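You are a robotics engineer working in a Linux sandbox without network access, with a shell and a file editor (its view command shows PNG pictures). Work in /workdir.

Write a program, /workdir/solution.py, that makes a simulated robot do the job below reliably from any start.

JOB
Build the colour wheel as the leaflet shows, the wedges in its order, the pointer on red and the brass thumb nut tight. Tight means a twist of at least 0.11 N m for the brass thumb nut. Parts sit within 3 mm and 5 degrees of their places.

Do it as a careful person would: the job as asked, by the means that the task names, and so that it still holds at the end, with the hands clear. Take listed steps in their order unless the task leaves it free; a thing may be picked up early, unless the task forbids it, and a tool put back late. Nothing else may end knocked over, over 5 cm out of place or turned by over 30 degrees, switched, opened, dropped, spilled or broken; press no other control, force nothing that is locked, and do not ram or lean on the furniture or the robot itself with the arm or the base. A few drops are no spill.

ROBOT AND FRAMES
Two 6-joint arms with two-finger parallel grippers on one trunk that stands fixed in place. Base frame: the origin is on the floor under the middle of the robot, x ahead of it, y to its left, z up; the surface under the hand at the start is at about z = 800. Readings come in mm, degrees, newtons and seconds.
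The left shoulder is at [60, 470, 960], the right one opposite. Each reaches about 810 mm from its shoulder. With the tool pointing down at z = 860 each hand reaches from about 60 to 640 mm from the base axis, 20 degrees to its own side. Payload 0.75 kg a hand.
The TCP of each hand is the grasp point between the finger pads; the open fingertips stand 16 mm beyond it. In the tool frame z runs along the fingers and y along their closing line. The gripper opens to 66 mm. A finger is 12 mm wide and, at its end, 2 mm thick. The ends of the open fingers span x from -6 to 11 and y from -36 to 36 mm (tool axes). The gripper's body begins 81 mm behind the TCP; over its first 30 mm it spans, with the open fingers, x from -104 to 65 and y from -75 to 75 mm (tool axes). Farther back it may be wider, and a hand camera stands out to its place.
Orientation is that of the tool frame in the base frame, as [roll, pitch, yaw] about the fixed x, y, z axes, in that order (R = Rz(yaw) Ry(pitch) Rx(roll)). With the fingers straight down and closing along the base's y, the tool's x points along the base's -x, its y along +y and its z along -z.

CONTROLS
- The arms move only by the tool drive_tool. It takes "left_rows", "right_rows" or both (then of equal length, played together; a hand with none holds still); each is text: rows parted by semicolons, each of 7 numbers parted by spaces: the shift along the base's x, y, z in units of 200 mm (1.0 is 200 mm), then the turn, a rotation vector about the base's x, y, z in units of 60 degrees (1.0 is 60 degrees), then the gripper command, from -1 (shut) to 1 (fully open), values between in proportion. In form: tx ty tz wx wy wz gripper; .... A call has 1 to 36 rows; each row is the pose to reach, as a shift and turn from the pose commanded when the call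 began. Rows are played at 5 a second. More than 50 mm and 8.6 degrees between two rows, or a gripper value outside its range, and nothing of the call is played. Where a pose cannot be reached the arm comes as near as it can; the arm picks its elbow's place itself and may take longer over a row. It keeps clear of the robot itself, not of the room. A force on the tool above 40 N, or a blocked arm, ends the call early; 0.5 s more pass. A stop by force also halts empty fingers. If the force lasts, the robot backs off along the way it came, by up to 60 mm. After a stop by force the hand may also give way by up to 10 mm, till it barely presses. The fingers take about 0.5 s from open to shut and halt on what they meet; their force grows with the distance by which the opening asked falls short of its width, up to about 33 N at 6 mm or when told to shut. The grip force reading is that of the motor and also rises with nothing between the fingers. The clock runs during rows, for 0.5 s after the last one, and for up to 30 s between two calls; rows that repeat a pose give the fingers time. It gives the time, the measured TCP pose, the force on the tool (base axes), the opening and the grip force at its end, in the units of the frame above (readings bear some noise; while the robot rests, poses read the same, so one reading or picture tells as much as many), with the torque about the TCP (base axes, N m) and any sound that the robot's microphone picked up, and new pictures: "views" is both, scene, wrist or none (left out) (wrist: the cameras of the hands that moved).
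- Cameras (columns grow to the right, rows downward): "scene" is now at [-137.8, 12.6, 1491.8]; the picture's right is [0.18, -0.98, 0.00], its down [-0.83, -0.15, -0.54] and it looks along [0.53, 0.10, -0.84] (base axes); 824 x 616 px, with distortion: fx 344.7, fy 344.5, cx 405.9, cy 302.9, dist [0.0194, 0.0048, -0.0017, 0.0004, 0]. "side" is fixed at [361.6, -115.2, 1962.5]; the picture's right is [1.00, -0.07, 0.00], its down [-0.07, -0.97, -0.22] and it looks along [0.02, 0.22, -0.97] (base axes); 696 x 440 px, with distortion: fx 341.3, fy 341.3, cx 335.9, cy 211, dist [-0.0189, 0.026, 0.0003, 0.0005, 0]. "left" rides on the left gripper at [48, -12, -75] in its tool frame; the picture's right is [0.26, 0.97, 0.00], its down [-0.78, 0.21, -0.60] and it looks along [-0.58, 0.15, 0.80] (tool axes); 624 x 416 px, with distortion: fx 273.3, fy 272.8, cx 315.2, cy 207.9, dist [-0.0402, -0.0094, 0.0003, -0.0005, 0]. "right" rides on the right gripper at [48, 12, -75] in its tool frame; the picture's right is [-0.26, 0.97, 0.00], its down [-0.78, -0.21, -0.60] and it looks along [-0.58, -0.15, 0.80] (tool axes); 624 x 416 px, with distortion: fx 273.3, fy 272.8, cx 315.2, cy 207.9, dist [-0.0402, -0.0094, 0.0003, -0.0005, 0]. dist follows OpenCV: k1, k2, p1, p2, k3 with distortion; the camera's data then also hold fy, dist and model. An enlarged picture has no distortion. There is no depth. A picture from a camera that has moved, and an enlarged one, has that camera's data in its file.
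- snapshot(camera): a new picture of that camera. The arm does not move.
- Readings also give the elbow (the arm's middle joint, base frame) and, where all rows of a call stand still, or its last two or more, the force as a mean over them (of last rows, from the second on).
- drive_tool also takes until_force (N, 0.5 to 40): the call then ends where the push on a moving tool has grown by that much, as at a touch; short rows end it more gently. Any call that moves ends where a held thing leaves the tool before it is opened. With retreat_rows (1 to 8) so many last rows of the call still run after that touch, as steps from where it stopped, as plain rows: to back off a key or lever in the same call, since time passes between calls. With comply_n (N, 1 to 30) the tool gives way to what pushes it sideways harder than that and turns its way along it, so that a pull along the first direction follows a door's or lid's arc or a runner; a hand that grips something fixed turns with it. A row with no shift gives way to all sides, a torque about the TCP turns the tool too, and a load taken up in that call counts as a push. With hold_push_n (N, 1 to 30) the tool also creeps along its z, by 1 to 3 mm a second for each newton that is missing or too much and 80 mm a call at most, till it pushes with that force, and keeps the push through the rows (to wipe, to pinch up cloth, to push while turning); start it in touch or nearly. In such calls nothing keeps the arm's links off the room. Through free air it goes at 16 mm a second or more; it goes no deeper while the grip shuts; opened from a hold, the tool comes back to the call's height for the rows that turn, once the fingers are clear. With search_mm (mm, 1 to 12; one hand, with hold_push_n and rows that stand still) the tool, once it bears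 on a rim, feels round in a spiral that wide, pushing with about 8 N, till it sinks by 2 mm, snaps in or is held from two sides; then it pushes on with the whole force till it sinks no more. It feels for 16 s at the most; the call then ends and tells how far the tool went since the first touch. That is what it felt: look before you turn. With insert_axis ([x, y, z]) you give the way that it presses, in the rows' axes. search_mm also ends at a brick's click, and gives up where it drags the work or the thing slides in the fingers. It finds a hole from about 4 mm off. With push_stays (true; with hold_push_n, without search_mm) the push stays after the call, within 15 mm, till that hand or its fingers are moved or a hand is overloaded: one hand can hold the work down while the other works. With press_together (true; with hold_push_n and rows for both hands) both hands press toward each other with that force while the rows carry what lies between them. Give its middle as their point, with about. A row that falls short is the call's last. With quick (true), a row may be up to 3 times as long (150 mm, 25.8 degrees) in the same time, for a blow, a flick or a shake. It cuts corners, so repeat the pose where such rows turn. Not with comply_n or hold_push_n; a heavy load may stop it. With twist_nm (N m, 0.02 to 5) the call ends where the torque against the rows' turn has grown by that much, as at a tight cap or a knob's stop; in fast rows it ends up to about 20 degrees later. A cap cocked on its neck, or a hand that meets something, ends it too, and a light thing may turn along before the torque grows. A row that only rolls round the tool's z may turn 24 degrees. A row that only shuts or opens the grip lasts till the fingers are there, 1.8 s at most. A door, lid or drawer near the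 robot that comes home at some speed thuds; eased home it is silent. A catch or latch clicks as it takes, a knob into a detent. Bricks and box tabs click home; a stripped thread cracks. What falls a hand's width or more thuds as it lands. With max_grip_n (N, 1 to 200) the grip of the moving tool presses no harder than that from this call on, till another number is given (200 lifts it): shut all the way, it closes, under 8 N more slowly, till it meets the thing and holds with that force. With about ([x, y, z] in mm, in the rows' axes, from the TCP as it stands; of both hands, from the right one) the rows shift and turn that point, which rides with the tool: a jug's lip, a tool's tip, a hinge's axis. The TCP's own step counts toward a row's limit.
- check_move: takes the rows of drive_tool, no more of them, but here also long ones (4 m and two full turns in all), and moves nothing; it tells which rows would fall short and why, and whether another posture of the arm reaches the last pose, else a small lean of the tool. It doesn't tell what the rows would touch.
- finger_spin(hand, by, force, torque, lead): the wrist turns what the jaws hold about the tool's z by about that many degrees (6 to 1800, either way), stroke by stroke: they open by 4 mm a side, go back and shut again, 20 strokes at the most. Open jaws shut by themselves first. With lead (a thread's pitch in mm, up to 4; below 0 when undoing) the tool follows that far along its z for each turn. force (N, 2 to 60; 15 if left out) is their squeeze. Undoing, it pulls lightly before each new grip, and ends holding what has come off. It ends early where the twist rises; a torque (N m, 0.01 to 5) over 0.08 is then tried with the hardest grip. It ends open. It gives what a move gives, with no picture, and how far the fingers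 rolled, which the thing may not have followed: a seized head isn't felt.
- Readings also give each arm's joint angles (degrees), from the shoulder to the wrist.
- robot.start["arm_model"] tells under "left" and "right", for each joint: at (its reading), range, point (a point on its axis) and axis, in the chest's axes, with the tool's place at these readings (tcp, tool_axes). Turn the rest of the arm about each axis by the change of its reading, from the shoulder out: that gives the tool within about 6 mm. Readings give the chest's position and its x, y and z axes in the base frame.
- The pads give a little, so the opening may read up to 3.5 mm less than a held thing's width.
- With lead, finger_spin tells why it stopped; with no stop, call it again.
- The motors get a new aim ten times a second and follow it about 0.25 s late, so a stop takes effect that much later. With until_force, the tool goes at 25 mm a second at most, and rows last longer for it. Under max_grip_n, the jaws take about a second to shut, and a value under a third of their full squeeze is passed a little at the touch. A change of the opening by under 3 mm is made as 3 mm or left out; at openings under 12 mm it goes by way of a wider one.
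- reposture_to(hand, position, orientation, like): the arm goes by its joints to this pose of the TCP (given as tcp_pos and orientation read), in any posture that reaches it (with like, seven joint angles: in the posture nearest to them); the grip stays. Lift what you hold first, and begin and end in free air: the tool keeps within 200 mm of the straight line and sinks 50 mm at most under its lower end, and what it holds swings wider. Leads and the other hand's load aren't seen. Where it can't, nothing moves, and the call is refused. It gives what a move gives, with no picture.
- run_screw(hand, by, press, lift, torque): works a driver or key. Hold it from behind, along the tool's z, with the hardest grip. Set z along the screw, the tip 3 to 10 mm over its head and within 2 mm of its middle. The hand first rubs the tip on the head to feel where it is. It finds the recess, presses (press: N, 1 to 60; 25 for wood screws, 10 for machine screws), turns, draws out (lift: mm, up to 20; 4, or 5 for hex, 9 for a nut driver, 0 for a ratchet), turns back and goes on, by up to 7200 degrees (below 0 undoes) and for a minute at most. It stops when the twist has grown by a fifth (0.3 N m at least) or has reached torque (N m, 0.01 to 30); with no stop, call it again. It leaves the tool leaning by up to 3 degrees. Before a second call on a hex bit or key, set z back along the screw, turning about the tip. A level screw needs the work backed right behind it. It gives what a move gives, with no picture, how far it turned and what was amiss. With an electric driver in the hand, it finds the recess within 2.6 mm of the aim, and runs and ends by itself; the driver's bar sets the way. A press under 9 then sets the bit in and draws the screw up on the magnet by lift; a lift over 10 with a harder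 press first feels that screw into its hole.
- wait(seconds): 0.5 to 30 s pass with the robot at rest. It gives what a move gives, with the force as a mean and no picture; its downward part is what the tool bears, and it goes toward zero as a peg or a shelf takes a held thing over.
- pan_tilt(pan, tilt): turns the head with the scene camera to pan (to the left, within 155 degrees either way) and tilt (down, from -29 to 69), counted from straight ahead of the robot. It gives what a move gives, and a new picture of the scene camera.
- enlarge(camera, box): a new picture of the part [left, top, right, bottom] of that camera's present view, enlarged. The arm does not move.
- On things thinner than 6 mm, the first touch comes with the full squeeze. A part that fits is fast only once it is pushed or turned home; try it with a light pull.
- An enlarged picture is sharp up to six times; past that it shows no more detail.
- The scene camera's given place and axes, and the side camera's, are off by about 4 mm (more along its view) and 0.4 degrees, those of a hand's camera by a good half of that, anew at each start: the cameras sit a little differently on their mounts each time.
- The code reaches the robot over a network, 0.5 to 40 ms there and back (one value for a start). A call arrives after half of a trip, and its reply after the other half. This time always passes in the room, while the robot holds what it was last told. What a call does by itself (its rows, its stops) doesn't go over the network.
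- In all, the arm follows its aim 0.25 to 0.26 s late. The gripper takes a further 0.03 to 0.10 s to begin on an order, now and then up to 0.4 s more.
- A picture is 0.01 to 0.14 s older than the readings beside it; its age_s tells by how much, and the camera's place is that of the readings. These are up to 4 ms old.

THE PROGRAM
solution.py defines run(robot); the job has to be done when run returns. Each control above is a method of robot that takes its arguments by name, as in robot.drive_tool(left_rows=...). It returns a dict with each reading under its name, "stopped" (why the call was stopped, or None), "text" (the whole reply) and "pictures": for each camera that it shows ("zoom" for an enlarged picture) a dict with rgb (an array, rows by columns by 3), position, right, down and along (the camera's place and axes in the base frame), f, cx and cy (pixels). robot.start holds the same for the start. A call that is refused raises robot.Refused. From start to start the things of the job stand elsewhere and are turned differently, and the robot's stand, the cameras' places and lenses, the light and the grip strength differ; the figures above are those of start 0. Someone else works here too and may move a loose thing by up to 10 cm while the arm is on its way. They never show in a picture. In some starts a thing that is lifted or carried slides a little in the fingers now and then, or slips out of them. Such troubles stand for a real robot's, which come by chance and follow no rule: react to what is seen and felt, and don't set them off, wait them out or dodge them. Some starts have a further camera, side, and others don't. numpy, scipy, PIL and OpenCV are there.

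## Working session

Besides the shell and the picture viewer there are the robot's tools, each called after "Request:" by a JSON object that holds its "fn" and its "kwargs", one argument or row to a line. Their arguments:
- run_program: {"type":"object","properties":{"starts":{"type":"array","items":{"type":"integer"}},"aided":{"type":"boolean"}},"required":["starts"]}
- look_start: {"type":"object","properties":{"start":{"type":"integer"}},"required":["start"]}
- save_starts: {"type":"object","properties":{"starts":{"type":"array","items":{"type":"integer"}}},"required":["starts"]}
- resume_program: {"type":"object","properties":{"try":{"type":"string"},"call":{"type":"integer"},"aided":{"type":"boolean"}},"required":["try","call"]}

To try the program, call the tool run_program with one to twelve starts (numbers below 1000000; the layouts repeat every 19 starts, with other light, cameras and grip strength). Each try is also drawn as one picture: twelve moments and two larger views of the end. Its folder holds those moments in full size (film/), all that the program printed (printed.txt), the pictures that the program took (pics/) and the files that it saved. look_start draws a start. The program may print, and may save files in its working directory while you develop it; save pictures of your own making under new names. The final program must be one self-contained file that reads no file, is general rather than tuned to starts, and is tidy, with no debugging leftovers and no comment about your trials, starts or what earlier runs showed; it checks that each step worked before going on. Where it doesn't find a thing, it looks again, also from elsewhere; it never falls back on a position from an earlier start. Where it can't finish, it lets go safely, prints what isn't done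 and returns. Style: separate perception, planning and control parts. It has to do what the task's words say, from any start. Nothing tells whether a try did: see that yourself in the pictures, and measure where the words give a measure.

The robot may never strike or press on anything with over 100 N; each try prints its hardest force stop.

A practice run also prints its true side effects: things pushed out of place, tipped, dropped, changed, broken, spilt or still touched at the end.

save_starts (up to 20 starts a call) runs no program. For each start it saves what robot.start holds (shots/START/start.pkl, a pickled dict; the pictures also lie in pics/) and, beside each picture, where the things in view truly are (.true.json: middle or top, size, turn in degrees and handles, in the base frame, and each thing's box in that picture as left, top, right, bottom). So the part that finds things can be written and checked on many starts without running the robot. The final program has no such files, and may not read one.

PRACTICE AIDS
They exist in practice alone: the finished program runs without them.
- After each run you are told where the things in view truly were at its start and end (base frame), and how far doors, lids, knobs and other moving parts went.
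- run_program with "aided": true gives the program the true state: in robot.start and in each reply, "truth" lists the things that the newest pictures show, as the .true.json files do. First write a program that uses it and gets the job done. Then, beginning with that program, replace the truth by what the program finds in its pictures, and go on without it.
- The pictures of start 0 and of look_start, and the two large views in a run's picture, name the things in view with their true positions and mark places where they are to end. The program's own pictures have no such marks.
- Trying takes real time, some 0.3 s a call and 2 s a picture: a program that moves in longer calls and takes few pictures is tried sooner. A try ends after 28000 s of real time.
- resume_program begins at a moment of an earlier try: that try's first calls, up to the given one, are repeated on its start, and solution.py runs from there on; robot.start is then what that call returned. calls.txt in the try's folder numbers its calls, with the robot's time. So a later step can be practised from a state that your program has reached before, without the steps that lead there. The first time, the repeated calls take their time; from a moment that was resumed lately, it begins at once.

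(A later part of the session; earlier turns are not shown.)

```bash
cd /workdir/dev; ls -la; cat a_geom.py b_shapes.py
```

```text
total 132
drwxr-xr-x 2 agent agent  4096 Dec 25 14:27 .
drwxr-xr-x 8 agent agent  4096 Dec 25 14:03 ..
-rw-r--r-- 1 agent agent  2778 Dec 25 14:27 a_geom.py
-rw-r--r-- 1 agent agent  9842 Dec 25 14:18 armdata.pkl
-rw-r--r-- 1 agent agent 11078 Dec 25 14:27 b_shapes.py
-rw-r--r-- 1 agent agent 12820 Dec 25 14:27 c_track.py
-rw-r--r-- 1 agent agent  5423 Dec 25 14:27 d_find.py
-rw-r--r-- 1 agent agent  1753 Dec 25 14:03 e1.py
-rw-r--r-- 1 agent agent   992 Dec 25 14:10 e2.py
-rw-r--r-- 1 agent agent  1840 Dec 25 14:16 e3.py
-rw-r--r-- 1 agent agent  1038 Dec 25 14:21 e4.py
-rw-r--r-- 1 agent agent  3362 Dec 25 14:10 k_kin.py
-rw-r--r-- 1 agent agent  1258 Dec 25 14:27 lib.py
-rw-r--r-- 1 agent agent  1328 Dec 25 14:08 meas.py
-rw-r--r-- 1 agent agent   574 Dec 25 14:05 mont.py
-rw-r--r-- 1 agent agent   907 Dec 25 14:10 t1.py
-rw-r--r-- 1 agent agent  3773 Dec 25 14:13 t2.py
-rw-r--r-- 1 agent agent  1342 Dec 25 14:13 t3.py
-rw-r--r-- 1 agent agent   998 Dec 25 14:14 t4.py
-rw-r--r-- 1 agent agent  2547 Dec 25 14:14 t5.py
-rw-r--r-- 1 agent agent  1798 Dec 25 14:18 t6.py
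-rw-r--r-- 1 agent agent  1465 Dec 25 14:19 t7.py
-rw-r--r-- 1 agent agent  1207 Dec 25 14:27 t8.py
-rw-r--r-- 1 agent agent  2948 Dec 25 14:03 x0.py
-rw-r--r-- 1 agent agent  3726 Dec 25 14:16 x1.py
"""Build the colour wheel: eight wedges, the hub, the pointer and the thumb nut.

Lengths are in mm and angles in degrees. A pose is a 4 x 4 matrix, in the robot's
base frame unless its name says otherwise.
"""
import itertools

import cv2
import numpy as np
from scipy.spatial import ConvexHull
from scipy.spatial.transform import Rotation


# =============================================================================
# Geometry
# =============================================================================

UP = np.array([0.0, 0.0, 1.0])


def unit(v):
    v = np.asarray(v, float)
    return v / np.maximum(np.linalg.norm(v, axis=-1, keepdims=True), 1e-12)


def wrap(angle):
    return (angle + 180.0) % 360.0 - 180.0


def heading(angle):
    return np.array([np.cos(np.radians(angle)), np.sin(np.radians(angle)), 0.0])


def bearing(v):
    return np.degrees(np.arctan2(v[1], v[0]))


def make_pose(rotation=None, position=None):
    pose = np.eye(4)
    if rotation is not None:
        pose[:3, :3] = rotation
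    if position is not None:
        pose[:3, 3] = position
    return pose


def shift(x, y=None, z=None):
    return make_pose(position=x if y is None else (x, y, z))


def turn(rotvec):
    return make_pose(cv2.Rodrigues(np.radians(np.asarray(rotvec, float)))[0])


def turn_z(angle):
    return turn(UP * angle)


def turn_about(point, rotvec):
    return shift(point) @ turn(rotvec) @ shift(-np.asarray(point))


def inverse(pose):
    rotation = pose[:3, :3].T
    return make_pose(rotation, -rotation @ pose[:3, 3])


def apply(pose, points):
    return np.asarray(points, float) @ pose[:3, :3].T + pose[:3, 3]


def rotvec_of(pose):
    return Rotation.from_matrix(pose[:3, :3]).as_rotvec(degrees=True)


def difference(goal, pose):
    """Shift and turn, about the base's axes, that take pose to goal."""
    return goal[:3, 3] - pose[:3, 3], rotvec_of(goal @ inverse(pose))


def angle_between(a, b):
    return np.degrees(np.arccos(np.clip(unit(a) @ unit(b), -1.0, 1.0)))


def swing(a, b):
    """Rotation vector of the least turn that takes direction a to direction b."""
    return unit(np.cross(a, b)) * angle_between(a, b)


def tilt_of(pose):
    return angle_between(pose[:3, 2], UP)


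def yaw_of(pose):
    return bearing(pose[:3, 0])


def levelled(pose):
    return turn_about(pose[:3, 3], swing(pose[:3, 2], UP)) @ pose


def blend(a, b, share):
    move, rotvec = difference(b, a)
    return make_pose(turn(share * rotvec)[:3, :3] @ a[:3, :3], a[:3, 3] + share * move)


def circle(radius, count=48, start=0.0):
    angles = np.radians(start + np.arange(count) * 360.0 / count)
    return radius * np.column_stack([np.cos(angles), np.sin(angles)])


def octagon(apothem):
    return circle(apothem / np.cos(np.pi / 8), 8, -22.5)


# =============================================================================
# Solids
# =============================================================================

SHARP, SMOOTH, HOLE, RIM, OUTLINE, CREASE = range(6)


class Hull:
    """A convex solid, kept as its corners and its face planes."""

    def __init__(self, corners):
        self.corners = np.asarray(corners, float)
        planes = ConvexHull(self.corners).equations
        self.planes = planes[np.unique(planes.round(4), axis=0, return_index=True)[1]]

    def distance(self, points):
        """About how far outside the solid the points lie (below zero inside)."""
        return (points @ self.planes[:, :3].T + self.planes[:, 3]).max(axis=-1)

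    def hides(self, eye, points, grow):
        """Which points the solid, grown by so much, covers from the eye."""
        start = self.planes[:, :3] @ eye + self.planes[:, 3] - grow
        slope = (points - eye) @ self.planes[:, :3].T
        cross = -start / np.where(np.abs(slope) < 1e-9, 1e-9, slope)
        enter = np.where(slope <= -1e-9, cross, 0.0).max(axis=1)
        leave = np.where(slope > -1e-9, cross, 1.0).min(axis=1)
        return np.maximum(enter, 0) < np.minimum(leave, 1)


def raised(outline, z):
    return np.column_stack([outline, np.full(len(outline), z)])


def prism_hull(outline, low, high):
    return Hull(np.vstack([raised(outline, low), raised(outline, high)]))


def edge_rows(a, b, first, second, kind, spacing):
    """Samples along an edge: point, tangent, the two faces' normals and the kind."""
    length = np.linalg.norm(b - a)
    margin = 1.5 if length > 8 else 0.0
    count = max(1, round((length - 2 * margin) / spacing))
    steps = margin + (np.arange(count) + 0.5) * (length - 2 * margin) / count
    return [np.r_[a + step * unit(b - a), unit(b - a), first, second, kind] for step in steps]


def prism_rows(outline, low, high, spacing, hole=0.0):
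    """Edge samples of an anticlockwise outline drawn out along z."""
    starts = raised(outline, 0.0)
    ends = np.roll(starts, -1, axis=0)
    normals = np.cross(unit(ends - starts), UP)
    rows = []
    for z, lid in ((low, -UP), (high, UP)):
        for a, b, normal in zip(starts, ends, normals):
            rows += edge_rows(a + z * UP, b + z * UP, lid, normal, SHARP, spacing)
        if hole:
            rows += [np.r_[hole * d + z * UP, np.cross(UP, d), lid, -d, HOLE]
                     for d in raised(circle(1.0, 16), 0.0)]
    for corner, before, after in zip(starts, np.roll(normals, 1, axis=0), normals):
        if np.cross(before, after)[2] > 0:
            rows += edge_rows(corner + low * UP, corner + high * UP, before, after,
                              SHARP if before @ after < 0.8 else SMOOTH, spacing)
    return rows


class Edges:
    """The edge samples that an eye can see, in the solid's frame."""

    def __init__(self, points, tangents, outward, kinds):
        self.points, self.tangents, self.outward, self.kinds = points, tangents, outward, kinds

    def only(self, keep):
        return Edges(self.points[keep], self.tangents[keep], self.outward[keep], self.kinds[keep])

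    def moved(self, pose):
        return Edges(apply(pose, self.points), self.tangents @ pose[:3, :3].T,
                     self.outward @ pose[:3, :3].T, self.kinds)


class Solid:
    """A rigid thing: samples of its edges, and the convex pieces that it is made of."""

    def __init__(self, rows, hulls, bevel=0.0):
        rows = np.array(rows)
        self.points, self.tangents, self.first, self.second = np.split(rows[:, :12], 4, axis=1)
        self.kinds = rows[:, 12].astype(int)
        self.hulls, self.bevel = hulls, bevel
        self.corners = np.vstack([hull.corners for hull in hulls])
        self.radius = np.linalg.norm(self.corners, axis=1).max()

    def edges(self, eye):
        sight = unit(eye - self.points)
        first, second = (np.sum(sight * normal, axis=1) for normal in (self.first, self.second))
        outline = (self.kinds <= SMOOTH) & ((first > 0) != (second > 0))
        crease = (self.kinds == SHARP) & (np.minimum(first, second) > 0.12)
        hole = (self.kinds == HOLE) & (first > 0.3)
        rim = (self.kinds == RIM) & ((second < 0) | (second > 0.3))
        outward = self.first + self.second
        graze = unit(np.cross(self.tangents, sight))
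        graze *= np.sign(np.sum(graze * outward, axis=1))[:, None]
        corner = outward / (1 + np.sum(self.first * self.second, axis=1))[:, None]
        rounding = np.where(outline[:, None], graze, unit(outward)) - corner
        points = self.points + self.bevel * rounding * (outline | crease)[:, None]
        kinds = np.where(outline, OUTLINE, np.where(crease, CREASE, self.kinds))
        edges = Edges(points, self.tangents, np.where(outline[:, None], graze, self.second), kinds)
        edges = edges.only(outline | crease | hole | rim)
        if len(self.hulls) > 1 or rim.any():
            edges = edges.only(~self.hides(eye, edges.points, -self.bevel - 0.3))
        return edges

    def hides(self, eye, points, grow):
        return np.any([hull.hides(eye, points, grow) for hull in self.hulls], axis=0)

    def distance(self, points):
        return np.min([hull.distance(points) for hull in self.hulls], axis=0)

    def lowest(self, pose):
        return apply(pose, self.corners)[:, 2].min()

    def highest(self, pose):
        return apply(pose, self.corners)[:, 2].max()


# =============================================================================
# The kit, and what the leaflet shows
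# =============================================================================

TABLE_Z = 800.0
WORK_AREA = np.array([[130.0, -720.0], [780.0, 720.0]])
BOARD_SIZE = np.array([224.0, 800.0, 9.0])
BOARD_Z = TABLE_Z + BOARD_SIZE[2]
PLATE = 15.0
WALL = 6.0
POST_TOP = 53.0
TRAY_APOTHEM = 96.0
POCKET_IN, POCKET_OUT = 42.9, 91.35
WEDGE_LENGTH, WEDGE_NARROW, WEDGE_HEIGHT = 47.0, 15.5, 22.0
HUB_RADIUS, HUB_HEIGHT = 25.0, 28.0
POINTER_HEIGHT = 10.0
NUT_RADIUS, NUT_HEAD, NUT_COLLAR = 14.0, 10.0, 6.0
WEDGE_ORDER = ("red", "orange", "yellow", "green", "teal", "blue", "purple", "pink")


def tray_solid():
    """The wheel's base: origin on the post's axis at the pockets' floor, x toward red."""
    spoke = 1.35 / np.cos(np.pi / 8)
    pocket = [(x, side * (x * np.tan(np.pi / 8) - spoke)) for x, side in
              ((POCKET_IN, -1), (POCKET_OUT, -1), (POCKET_OUT, 1), (POCKET_IN, 1))]
    loops = [apply(turn_z(45 * i), raised(pocket, WALL)) for i in range(8)]
    loops += [raised(octagon(39.3), WALL), raised(octagon(TRAY_APOTHEM)[::-1], WALL)]
    rows = [row for loop in loops for a, b in zip(loop, np.roll(loop, -1, axis=0))
            for row in edge_rows(a, b, UP, np.cross(UP, unit(b - a)), RIM, 4.0)]
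    return Solid(rows, [prism_hull(octagon(TRAY_APOTHEM), -PLATE, WALL),
                        prism_hull(octagon(6.0), 0.0, POST_TOP)])


def wedge_solid():
    """Origin in the middle, x toward the wide end."""
    x, half = WEDGE_LENGTH / 2, WEDGE_HEIGHT / 2
    wide = WEDGE_NARROW + WEDGE_LENGTH * np.tan(np.pi / 8)
    outline = [(-x, -WEDGE_NARROW), (x, -wide), (x, wide), (-x, WEDGE_NARROW)]
    return Solid(prism_rows(outline, -half, half, 3.0), [prism_hull(outline, -half, half)], 0.8)


def hub_solid():
    half = HUB_HEIGHT / 2
    return Solid(prism_rows(circle(HUB_RADIUS), -half, half, 3.0),
                 [prism_hull(circle(HUB_RADIUS, 24), -half, half)], 0.6)


def pointer_solid():
    """Origin in the middle of the hole, x toward the tip."""
    half = POINTER_HEIGHT / 2
    arc = np.array([15.0 * heading(angle)[:2] for angle in np.linspace(36.87, 143.13, 10)])
    tail, tip = [(-34, 9), (-34, -9)], [(66, -1.5), (66, 1.5)]
    pieces = [circle(15.0, 16), tail + [(0, -9), (0, 9)], tip + [(12, 9), (12, -9)]]
    return Solid(prism_rows([*tip, *arc, *tail, *-arc], -half, half, 3.0, hole=6.5),
                 [prism_hull(piece, -half, half) for piece in pieces])


def nut_solid():
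    """Origin in the middle of the knurled head, the collar below it."""
    half = NUT_HEAD / 2
    head = prism_rows(circle(NUT_RADIUS, 36), -half, half, 2.0, hole=4.3)
    collar = prism_rows(circle(8.0, 24), -half - NUT_COLLAR, -half, 2.0, hole=4.3)
    rows = ([row for row in head if row[12] != HOLE or row[2] > 0]
            + [row for row in collar if row[2] < -half])
    return Solid(rows, [prism_hull(circle(NUT_RADIUS, 24), -half, half),
                        prism_hull(circle(8.0, 16), -half - NUT_COLLAR, -half)], 1.0)


def board_solid():
    x, y, z = BOARD_SIZE / 2
    outline = [(-x, -y), (x, -y), (x, y), (-x, y)]
    return Solid(prism_rows(outline, -z, z, 8.0), [prism_hull(outline, -z, z)])


TRAY, WEDGE, HUB, POINTER, NUT, BOARD = (
    tray_solid(), wedge_solid(), hub_solid(), pointer_solid(), nut_solid(), board_solid())


class Part:
    """A piece of the kit: its shape, its place on the tray, and where it was last seen."""

    def __init__(self, name, solid, seat):
        self.name, self.solid, self.seat = name, solid, seat
        self.round = solid in (HUB, NUT)
        self.pose = None
        self.on_tray = None


def kit():
    """The parts in the leaflet's order: red at the far side, then clockwise, then the stack."""
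    ring = shift((POCKET_IN + POCKET_OUT) / 2, 0, WEDGE_HEIGHT / 2)
    nut_z = HUB_HEIGHT + POINTER_HEIGHT + NUT_COLLAR + NUT_HEAD / 2
    return [Part(name, WEDGE, turn_z(-45 * i) @ ring) for i, name in enumerate(WEDGE_ORDER)] + [
        Part("hub", HUB, shift(0, 0, HUB_HEIGHT / 2)),
        Part("pointer", POINTER, shift(0, 0, HUB_HEIGHT + POINTER_HEIGHT / 2)),
        Part("nut", NUT, shift(0, 0, nut_z))]


# =============================================================================
# The gripper
# =============================================================================

FULL_GAP = 66.0
TIP_Z = 16.1
PAD_X = 3.6
FINGER_TIP = np.array([(-1.3, 0, TIP_Z), (8.6, 0, TIP_Z), (8.6, 1.5, TIP_Z), (-1.3, 1.5, TIP_Z)])
FINGER_WAIST = np.array([(-9.2, 0, -20), (19.0, 0, -20), (15.8, 16.8, -20), (-6.0, 16.8, -20)])
FINGER_ROOT = np.array([(-17, 0, -56), (29.5, 0, -56), (29.5, 34, -56), (-17, 34, -56)])
KNUCKLE = np.array([(x, y, z) for x in (-17, 31) for y in (0, 36) for z in (-42, -81)], float)


def finger_points(points, side, gap):
    return (points + [0, gap / 2, 0]) * [1, side, 1]


def finger_solid():
    """The finger on the +y side, in the tool's frame, with the gripper shut."""
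    rows = (edge_rows(FINGER_TIP[0], FINGER_WAIST[0], UP, UP, SHARP, 2.0)
            + edge_rows(FINGER_TIP[0], FINGER_TIP[1], UP, UP, SHARP, 1.0)
            + edge_rows(FINGER_TIP[2], FINGER_WAIST[2], UP, UP, SHARP, 2.0))
    return Solid(rows, [Hull(np.vstack([FINGER_TIP, FINGER_WAIST])),
                        Hull(np.vstack([FINGER_WAIST, FINGER_ROOT])), Hull(KNUCKLE)])


FINGER = finger_solid()


def finger_poses(tool, gap):
    """Frames of the two fingers; the second is the mirror image of the first."""
    return [tool @ np.diag([1.0, side, 1.0, 1.0]) @ shift(0, gap / 2, 0) for side in (1, -1)]
```

```bash
cd /workdir/dev; cat c_track.py d_find.py
```

```text
# =============================================================================
# Perception: pictures, colours, and fitting solids to them
# =============================================================================

HUES = {"red": (-8, 10), "orange": (16, 33), "yellow": (44, 64), "green": (85, 125),
        "teal": (155, 190), "blue": (212, 232), "purple": (255, 295), "pink": (-42, -14),
        "nut": (34, 50)}


def ramp(value, zero, one):
    return np.clip((value - zero) / (one - zero), 0.0, 1.0)


def likeness(image, name):
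    """From 0 to 1, how well each pixel's colour suits the named part."""
    hue, saturation, value = cv2.split(cv2.cvtColor(image / 255.0, cv2.COLOR_RGB2HSV))
    if name == "hub":
        return ramp(saturation, 0.38, 0.22) * ramp(value, 0.10, 0.25)
    if name == "pointer":
        return ramp(saturation, 0.40, 0.22) * ramp(value, 0.15, 0.60)
    low, high = HUES[name]
    off = np.abs(wrap(hue - (low + high) / 2)) - (high - low) / 2
    suits = ramp(off, 7.0, 0.0) * ramp(value, 0.04, 0.10)
    if name == "orange":
        excess = image[..., 0] - image[..., 1]
        return suits * np.maximum(ramp(excess, 42, 66), ramp(excess / (image[..., 0] + 8), .33, .45))
    if name == "nut":
        return suits * np.maximum(ramp(saturation, 0.50, 0.72), 0.6 * ramp(value, 0.9, 1.0))
    return suits * ramp(saturation, *((0.28, 0.50) if name == "yellow" else (0.12, 0.26)))


class View:
    """A picture with its camera."""

    def __init__(self, picture):
        self.image = cv2.GaussianBlur(picture["rgb"].astype(np.float32), (0, 0), 0.7)
        self.height, self.width = self.image.shape[:2]
        red, green, blue = cv2.split(np.log(self.image + 25.0))
        self.tones = cv2.merge([(red + green + blue) / 3, 1.8 * (red - green), 1.3 * (blue - green)])
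        axes = np.column_stack([picture["right"], picture["down"], picture["along"]])
        self.pose = make_pose(Rotation.from_matrix(axes).as_matrix(), picture["position"])
        self.focal = np.array([picture["f"], picture.get("fy", picture["f"])], float)
        self.centre = np.array([picture["cx"], picture["cy"]], float)
        self.dist = np.array(picture.get("dist", np.zeros(5)), float)
        self.covers = []
        self._likeness, self._steps = {}, {}

    @property
    def eye(self):
        return self.pose[:3, 3]

    def project(self, points):
        points = (np.atleast_2d(points) - self.eye) @ self.pose[:3, :3]
        xy = points[:, :2] / np.maximum(points[:, 2:], 1.0)
        if self.dist.any():
            k1, k2, p1, p2, k3 = self.dist
            x, y = xy.T
            r2 = np.minimum(x * x + y * y, 2.8)
            xy = (xy * (1 + r2 * (k1 + r2 * (k2 + r2 * k3)))[:, None]
                  + np.column_stack([2 * p1 * x * y + p2 * (r2 + 2 * x * x),
                                     2 * p2 * x * y + p1 * (r2 + 2 * y * y)]))
        return xy * self.focal + self.centre

    def rays(self, pixels):
        matrix = np.diag([*self.focal, 1.0])
        matrix[:2, 2] = self.centre
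        xy = cv2.undistortPoints(np.array(pixels, float).reshape(-1, 1, 2), matrix, self.dist)[:, 0]
        return unit(raised(xy, 1.0) @ self.pose[:3, :3].T)

    def on_level(self, pixels, z):
        """The points at height z that these pixels show."""
        rays = self.rays(pixels)
        return self.eye + rays * ((z - self.eye[2]) / np.minimum(rays[:, 2], -1e-3))[:, None]

    def scale(self, point):
        """Pixels to the millimetre at a point."""
        return self.focal[0] / max((point - self.eye) @ self.pose[:3, 2], 20.0)

    def inside(self, pixels, margin=3):
        return np.all((pixels >= margin) & (pixels < [self.width - margin, self.height - margin]),
                      axis=-1)

    def hidden(self, points, covers):
        hidden = np.zeros(len(points), bool)
        for solid, pose in self.covers + list(covers):
            local = inverse(pose)
            hidden |= solid.hides(apply(local, self.eye), apply(local, points),
                                  1.5 if solid is FINGER else 0.8)
        return hidden

    def likeness(self, name):
        if name not in self._likeness:
            self._likeness[name] = likeness(self.image, name).astype(np.float32)
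        return self._likeness[name]

    def steps(self, slack):
        """For each of eight directions, how clearly an edge runs across it near each pixel."""
        if slack not in self._steps:
            tones = cv2.GaussianBlur(self.tones, (0, 0), 0.8)
            dx, dy = (cv2.Sobel(tones, cv2.CV_32F, *order) / 8 for order in ((1, 0), (0, 1)))
            xx, xy, yy = ((a * b).sum(axis=2) for a, b in ((dx, dx), (dx, dy), (dy, dy)))
            kernel = cv2.getStructuringElement(cv2.MORPH_ELLIPSE, (2 * slack + 1,) * 2)
            self._steps[slack] = []
            for c, s in circle(1.0, 16)[:8]:
                along = np.maximum(c * c * xx + 2 * c * s * xy + s * s * yy, 0)
                step = np.sqrt(along) - 1.5 * np.sqrt(np.maximum(xx + yy - along, 0))
                step = np.maximum(step, 0).astype(np.float32)
                step = cv2.dilate(step / (step + 0.04), kernel)
                self._steps[slack].append(cv2.GaussianBlur(step, (0, 0), 0.5 * slack + 0.3))
        return self._steps[slack]


def sample(image, pixels):
    pixels = pixels.astype(np.float32)
    return cv2.remap(image, pixels[..., 0], pixels[..., 1], cv2.INTER_LINEAR,
                     borderMode=cv2.BORDER_REPLICATE)


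class Model:
    """Solids that are fixed to each other, each with its colour's name and its pose."""

    def __init__(self, members, covers=()):
        self.members, self.covers = members, list(covers)

    def visible(self, view, pose):
        """For each member: its name, its visible edges, their pixels and outward normals."""
        placed = [(solid, pose @ local) for _, solid, local in self.members]
        for i, (name, solid, _) in enumerate(self.members):
            edges = solid.edges(apply(inverse(placed[i][1]), view.eye)).moved(placed[i][1])
            others = [other for j, other in enumerate(placed) if j != i]
            edges = edges.only(view.inside(view.project(edges.points))
                               & ~view.hidden(edges.points, self.covers + others))
            if len(edges.points):
                pixels = view.project(edges.points)
                run = unit(view.project(edges.points + 0.1 * edges.tangents) - pixels)
                normals = np.column_stack([run[:, 1], -run[:, 0]])
                out = view.project(edges.points + 0.1 * edges.outward) - pixels
                normals *= np.where(np.sum(out * normals, axis=1) < 0, -1, 1)[:, None]
                yield name, edges, pixels, normals


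def model_of(part, covers=()):
    return Model([(part.name, part.solid, np.eye(4))], covers)


def slide_search(view, model, poses, window, slack):
    """Shift each pose in the picture to where edges and colour agree; best first."""
    steps, results = view.steps(slack), []
    size = 2 * window + 1
    for pose in poses:
        total, count = np.zeros((size, size), np.float32), 0
        for name, edges, pixels, normals in model.visible(view, pose):
            bins = np.round(np.arctan2(normals[:, 1], normals[:, 0]) / (np.pi / 8)).astype(int) % 8
            stride = max(1, len(pixels) // 80)
            for i in range(0, len(pixels), stride):
                patch = window_of(steps[bins[i]], pixels[i], size)
                if name and edges.kinds[i] == OUTLINE:
                    colour, depth = view.likeness(name), (slack + 2.5) * normals[i]
                    inner = window_of(colour, pixels[i] - depth, size)
                    outer = window_of(colour, pixels[i] + depth, size)
                    patch = 0.6 * patch + 0.5 * inner - 0.3 * outer
                total += stride * patch
                count += stride
        if count >= 12:
            row, column = np.unravel_index(total.argmax(), total.shape)
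            middle = np.clip(view.project(pose[:3, 3])[0], 0, [view.width, view.height])
            before, after = view.rays([middle, middle + [column - window, row - window]])
            moved = pose.copy()
            moved[:3, 3] += (after - before) * np.linalg.norm(pose[:3, 3] - view.eye)
            results.append((total.max() / (count + 10), moved))
    return sorted(results, key=lambda result: -result[0])


def window_of(image, pixel, size):
    return cv2.getRectSubPix(image, (size, size), (round(pixel[0]), round(pixel[1])))


def nearest_edges(view, name, kinds, pixels, normals, reach):
    """Along each normal, the offset of the most likely edge, and its strength."""
    offsets = np.arange(-np.ceil(reach) - 2.5, np.ceil(reach) + 2.6, 0.5)
    line = pixels[:, None] + offsets[None, :, None] * normals[:, None]
    tones = sample(view.tones, line)
    change = tones[:, 7:-3] - tones[:, 3:-7]
    change[..., 0] *= np.where(kinds == OUTLINE, 0.7, 1.5)[:, None]
    strength = np.linalg.norm(change, axis=2)
    darkening = (kinds == RIM) | (kinds == HOLE)
    if darkening.any():
        bright = sample(view.image, line).sum(axis=2)
        drop = (bright[:, 3:-7] - bright[:, 7:-3]) / (bright.max(axis=1, keepdims=True) + 60)
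        strength[darkening] = 1.5 * np.maximum(drop[darkening], 0)
    merit = strength / (strength + 0.25)
    if name:
        colour = sample(view.likeness(name), line)
        inner, outer = colour[:, :-10], colour[:, 10:]
        merit *= np.where((kinds == OUTLINE)[:, None], (0.35 + 0.65 * inner) * (1 - 0.6 * outer),
                          np.where((kinds == CREASE)[:, None],
                                   0.35 + 0.65 * np.minimum(inner, outer), 1.0))
    offsets = offsets[5:-5]
    peak = np.zeros(strength.shape, bool)
    peak[:, 1:-1] = (strength[:, 1:-1] >= strength[:, :-2]) & (strength[:, 1:-1] > strength[:, 2:])
    merit *= peak * np.exp(-0.5 * (offsets / reach) ** 2)
    best, rows = np.clip(merit.argmax(axis=1), 1, len(offsets) - 2), np.arange(len(pixels))
    before, at, after = (strength[rows, best + step] for step in (-1, 0, 1))
    fine = 0.25 * (before - after) / np.minimum(before - 2 * at + after, -1e-6)
    return offsets[best] + np.clip(fine, -0.3, 0.3), at * peak[rows, best]


class Fit:
    """A fitted pose, with the share of its visible edges that the picture bears out."""

    def __init__(self, pose, support=0.0, count=0, spread=None):
        self.pose, self.support, self.count = pose, support, count
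        self.spread = np.full(6, np.inf) if spread is None else spread


def refine(view, model, pose, reach, prior, sigma):
    """Pull the model's edges onto the picture's, held by a prior pose of that spread."""
    fit = Fit(pose)
    for reach in [max(reach * share, 2.0) for share in (1, 0.8, 0.6, 0.45, 0.3, 0.2)] + [2.0]:
        found = [(edges.points, pixels, normals,
                  *nearest_edges(view, name, edges.kinds, pixels, normals, reach))
                 for name, edges, pixels, normals in model.visible(view, pose)]
        if not found:
            return Fit(pose)
        points, pixels, normals, offsets, strength = map(np.concatenate, zip(*found))
        slope = np.column_stack([np.sum((view.project(points + 0.1 * axis) - pixels) * normals, 1)
                                 for axis in np.eye(3)]) / 0.1
        jacobian = np.hstack([slope, np.radians(np.cross(points - pose[:3, 3], slope))])
        trust = ramp(strength, 0.04, 0.16)
        pull, firmness = np.concatenate(difference(prior, pose)), 1.0 / np.square(sigma)
        step, tolerance = np.zeros(6), max(0.6, reach / 4)
        for _ in range(5):
            misfit = (offsets - jacobian @ step) / tolerance
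            weights = trust / (1 + misfit ** 2) ** 2 / (2 * tolerance) ** 2
            normal = jacobian.T @ (weights[:, None] * jacobian) + np.diag(firmness)
            step = np.linalg.solve(normal, jacobian.T @ (weights * offsets) + firmness * pull)
        pose = shift(step[:3]) @ turn_about(pose[:3, 3], step[3:]) @ pose
        agree = trust * ramp(np.abs(offsets - jacobian @ step), 1.6, 0.6)
        fit = Fit(pose, agree.mean(), int(agree.sum()), np.sqrt(np.diag(np.linalg.inv(normal))))
    return fit


def colour_share(view, part, pose):
    """How much of the part's outline has the part's colour just inside it, and not outside."""
    for name, edges, pixels, normals in model_of(part).visible(view, pose):
        outline = edges.kinds == OUTLINE
        if outline.any():
            depths = np.array([-2.0, -1.0, 1.5]) * max(view.scale(pose[:3, 3]), 2.0)
            line = pixels[outline, None] + depths[None, :, None] * normals[outline, None]
            deep, shallow, outer = sample(view.likeness(name), line).T
            return float(np.mean(np.maximum(deep, shallow) - 0.5 * outer))
    return 0.0


# =============================================================================
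# Perception: finding the tray and the parts
# =============================================================================

def attitudes(part, thorough):
    """Orientations in which a loose part may be lying."""
    if part.solid is NUT:
        rings = ((0, 1), (25, 6), (50, 10), (75, 14), (100, 14), (135, 8), (180, 1))
        return [turn(tilt * heading(a)) for tilt, count in rings
                for a in np.arange(count) * 360.0 / count]
    if part.solid is HUB:
        rings = ((0, 1), (20, 6), (45, 8), (90, 12)) if thorough else ((0, 1), (18, 6))
        return [turn(tilt * heading(a)) for tilt, count in rings
                for a in np.arange(count) * 360.0 / count]
    if part.solid is POINTER:
        tips = [turn([roll, 0, 0]) for roll in ((0, 28, -28, 90) if thorough else (0, 28, -28))]
        return [turn_z(yaw) @ tip for yaw in range(0, 360, 6) for tip in tips]
    tips = [np.eye(4)]
    if thorough:
        tips += [turn(25 * heading(a)) for a in range(0, 360, 90)]
        tips += [turn([0, 90, 0]), turn([0, -90, 0]), turn([90, 0, 0]) @ turn_z(-22.5)]
    return [turn_z(yaw) @ tip for yaw in range(0, 360, 10) for tip in tips]


def blobs(view, part, count):
    """Pixels around which there is a patch of the part's colour, of about its size."""
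    size = {NUT: 9.0, POINTER: 9.0, HUB: 15.0, WEDGE: 16.0}[part.solid]
    middle = view.on_level([view.width / 2, view.height / 2], BOARD_Z)[0]
    size = min(size * view.scale(middle), 40.0)
    colour = cv2.resize(view.likeness(part.name), None, fx=0.25, fy=0.25,
                        interpolation=cv2.INTER_AREA)
    score = (cv2.GaussianBlur(colour, (0, 0), size / 4)
             - 1.2 * cv2.GaussianBlur(colour, (0, 0), 2.5 * size / 4))
    peaks = (score == cv2.dilate(score, np.ones((2 * int(size / 4) + 3,) * 2))) & (score > 0.04)
    pixels = np.argwhere(peaks)[np.argsort(-score[peaks]), ::-1] * 4 + 1.5
    if not len(pixels):
        return []
    places = view.on_level(pixels, BOARD_Z + 10)
    within = (np.all((places[:, :2] > WORK_AREA[0]) & (places[:, :2] < WORK_AREA[1]), axis=1)
              & ~view.hidden(places, []))
    return list(pixels[within][:count])


def merit_of(view, part, fit):
    """One figure, from 0 to 1, for how surely the fit shows the part."""
    share = ramp(colour_share(view, part, fit.pose), 0.0, 0.55)
    return fit.support * share * ramp(fit.count, 8, 30)


def upright(part, pose):
    """The same solid, with its z turned up where its symmetry allows."""
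    if part.solid is not NUT and pose[2, 2] < 0:
        pose = pose @ turn([180, 0, 0])
    return shift(pose[:3, 3]) @ turn(swing(UP, pose[:3, 2])) if part.round else pose


def best_fit(view, part, guesses, window, sigma, covers=(), keep=4):
    """Search around the guesses and refine the most promising; gives the merit and the fit."""
    model, best = model_of(part, covers), (0.0, Fit(guesses[0]))
    scale = view.scale(guesses[0][:3, 3])
    slack = int(np.clip(round(1.2 * scale), 1, 4))
    for _, pose in slide_search(view, model, guesses, int(window * scale) + 1, slack)[:keep]:
        fit = refine(view, model, pose, 3.0 * slack + 1, pose, sigma)
        merit = merit_of(view, part, fit)
        if merit > best[0]:
            best = merit, fit
    best[1].pose = upright(part, best[1].pose)
    return best


def lying(view, part, pixel, attitude, level):
    """The pose in that attitude which rests on the level and shows at the pixel."""
    return shift(view.on_level(pixel, level - part.solid.lowest(attitude))[0]) @ attitude


def detect(view, part, levels=(BOARD_Z,), thorough=False):
    """Look for a part anywhere in the picture."""
    best = (0.0, None)
    for pixel in blobs(view, part, 8 if thorough else 4):
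        guesses = [lying(view, part, pixel, attitude, level)
                   for attitude in attitudes(part, thorough) for level in levels]
        found = best_fit(view, part, guesses, 28 if part.solid is POINTER else 16,
                         [30, 30, 5, 12, 12, 12], keep=8 if thorough else 4)
        best = max(best, found, key=lambda result: result[0])
        if best[0] > 0.72:
            break
    return best


def detect_tray(view):
    """Find the tray by the pattern of its pale walls, as seen from straight above."""
    step, z = 2.0, BOARD_Z + PLATE + WALL
    xs, ys = (np.arange(low - 100, high + 100, step) for low, high in WORK_AREA.T)
    grid = np.stack(np.meshgrid(xs, ys, [z], indexing="ij"), axis=-1).reshape(-1, 3)
    pixels = view.project(grid).reshape(len(xs), len(ys), 2)
    above = sample(view.tones[..., 0], pixels)
    above = (above - cv2.GaussianBlur(above, (0, 0), 4)).clip(-0.3, 0.3) * view.inside(pixels)
    best = (-np.inf, None)
    for yaw in range(-21, 22, 3):
        pattern = np.zeros((105, 105), np.float32)
        for point in apply(turn_z(yaw), TRAY.points - 1.5 * TRAY.second) / step + 52:
            pattern[int(round(point[0])), int(round(point[1]))] = 1
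        pattern = cv2.GaussianBlur(pattern, (0, 0), 0.8) - cv2.GaussianBlur(pattern, (0, 0), 4)
        score = cv2.matchTemplate(above.astype(np.float32), pattern, cv2.TM_CCORR)
        i, j = np.unravel_index(score.argmax(), score.shape)
        if score.max() > best[0]:
            best = score.max(), shift(xs[i + 52], ys[j + 52], z - WALL) @ turn_z(yaw)
    return best[1]
```

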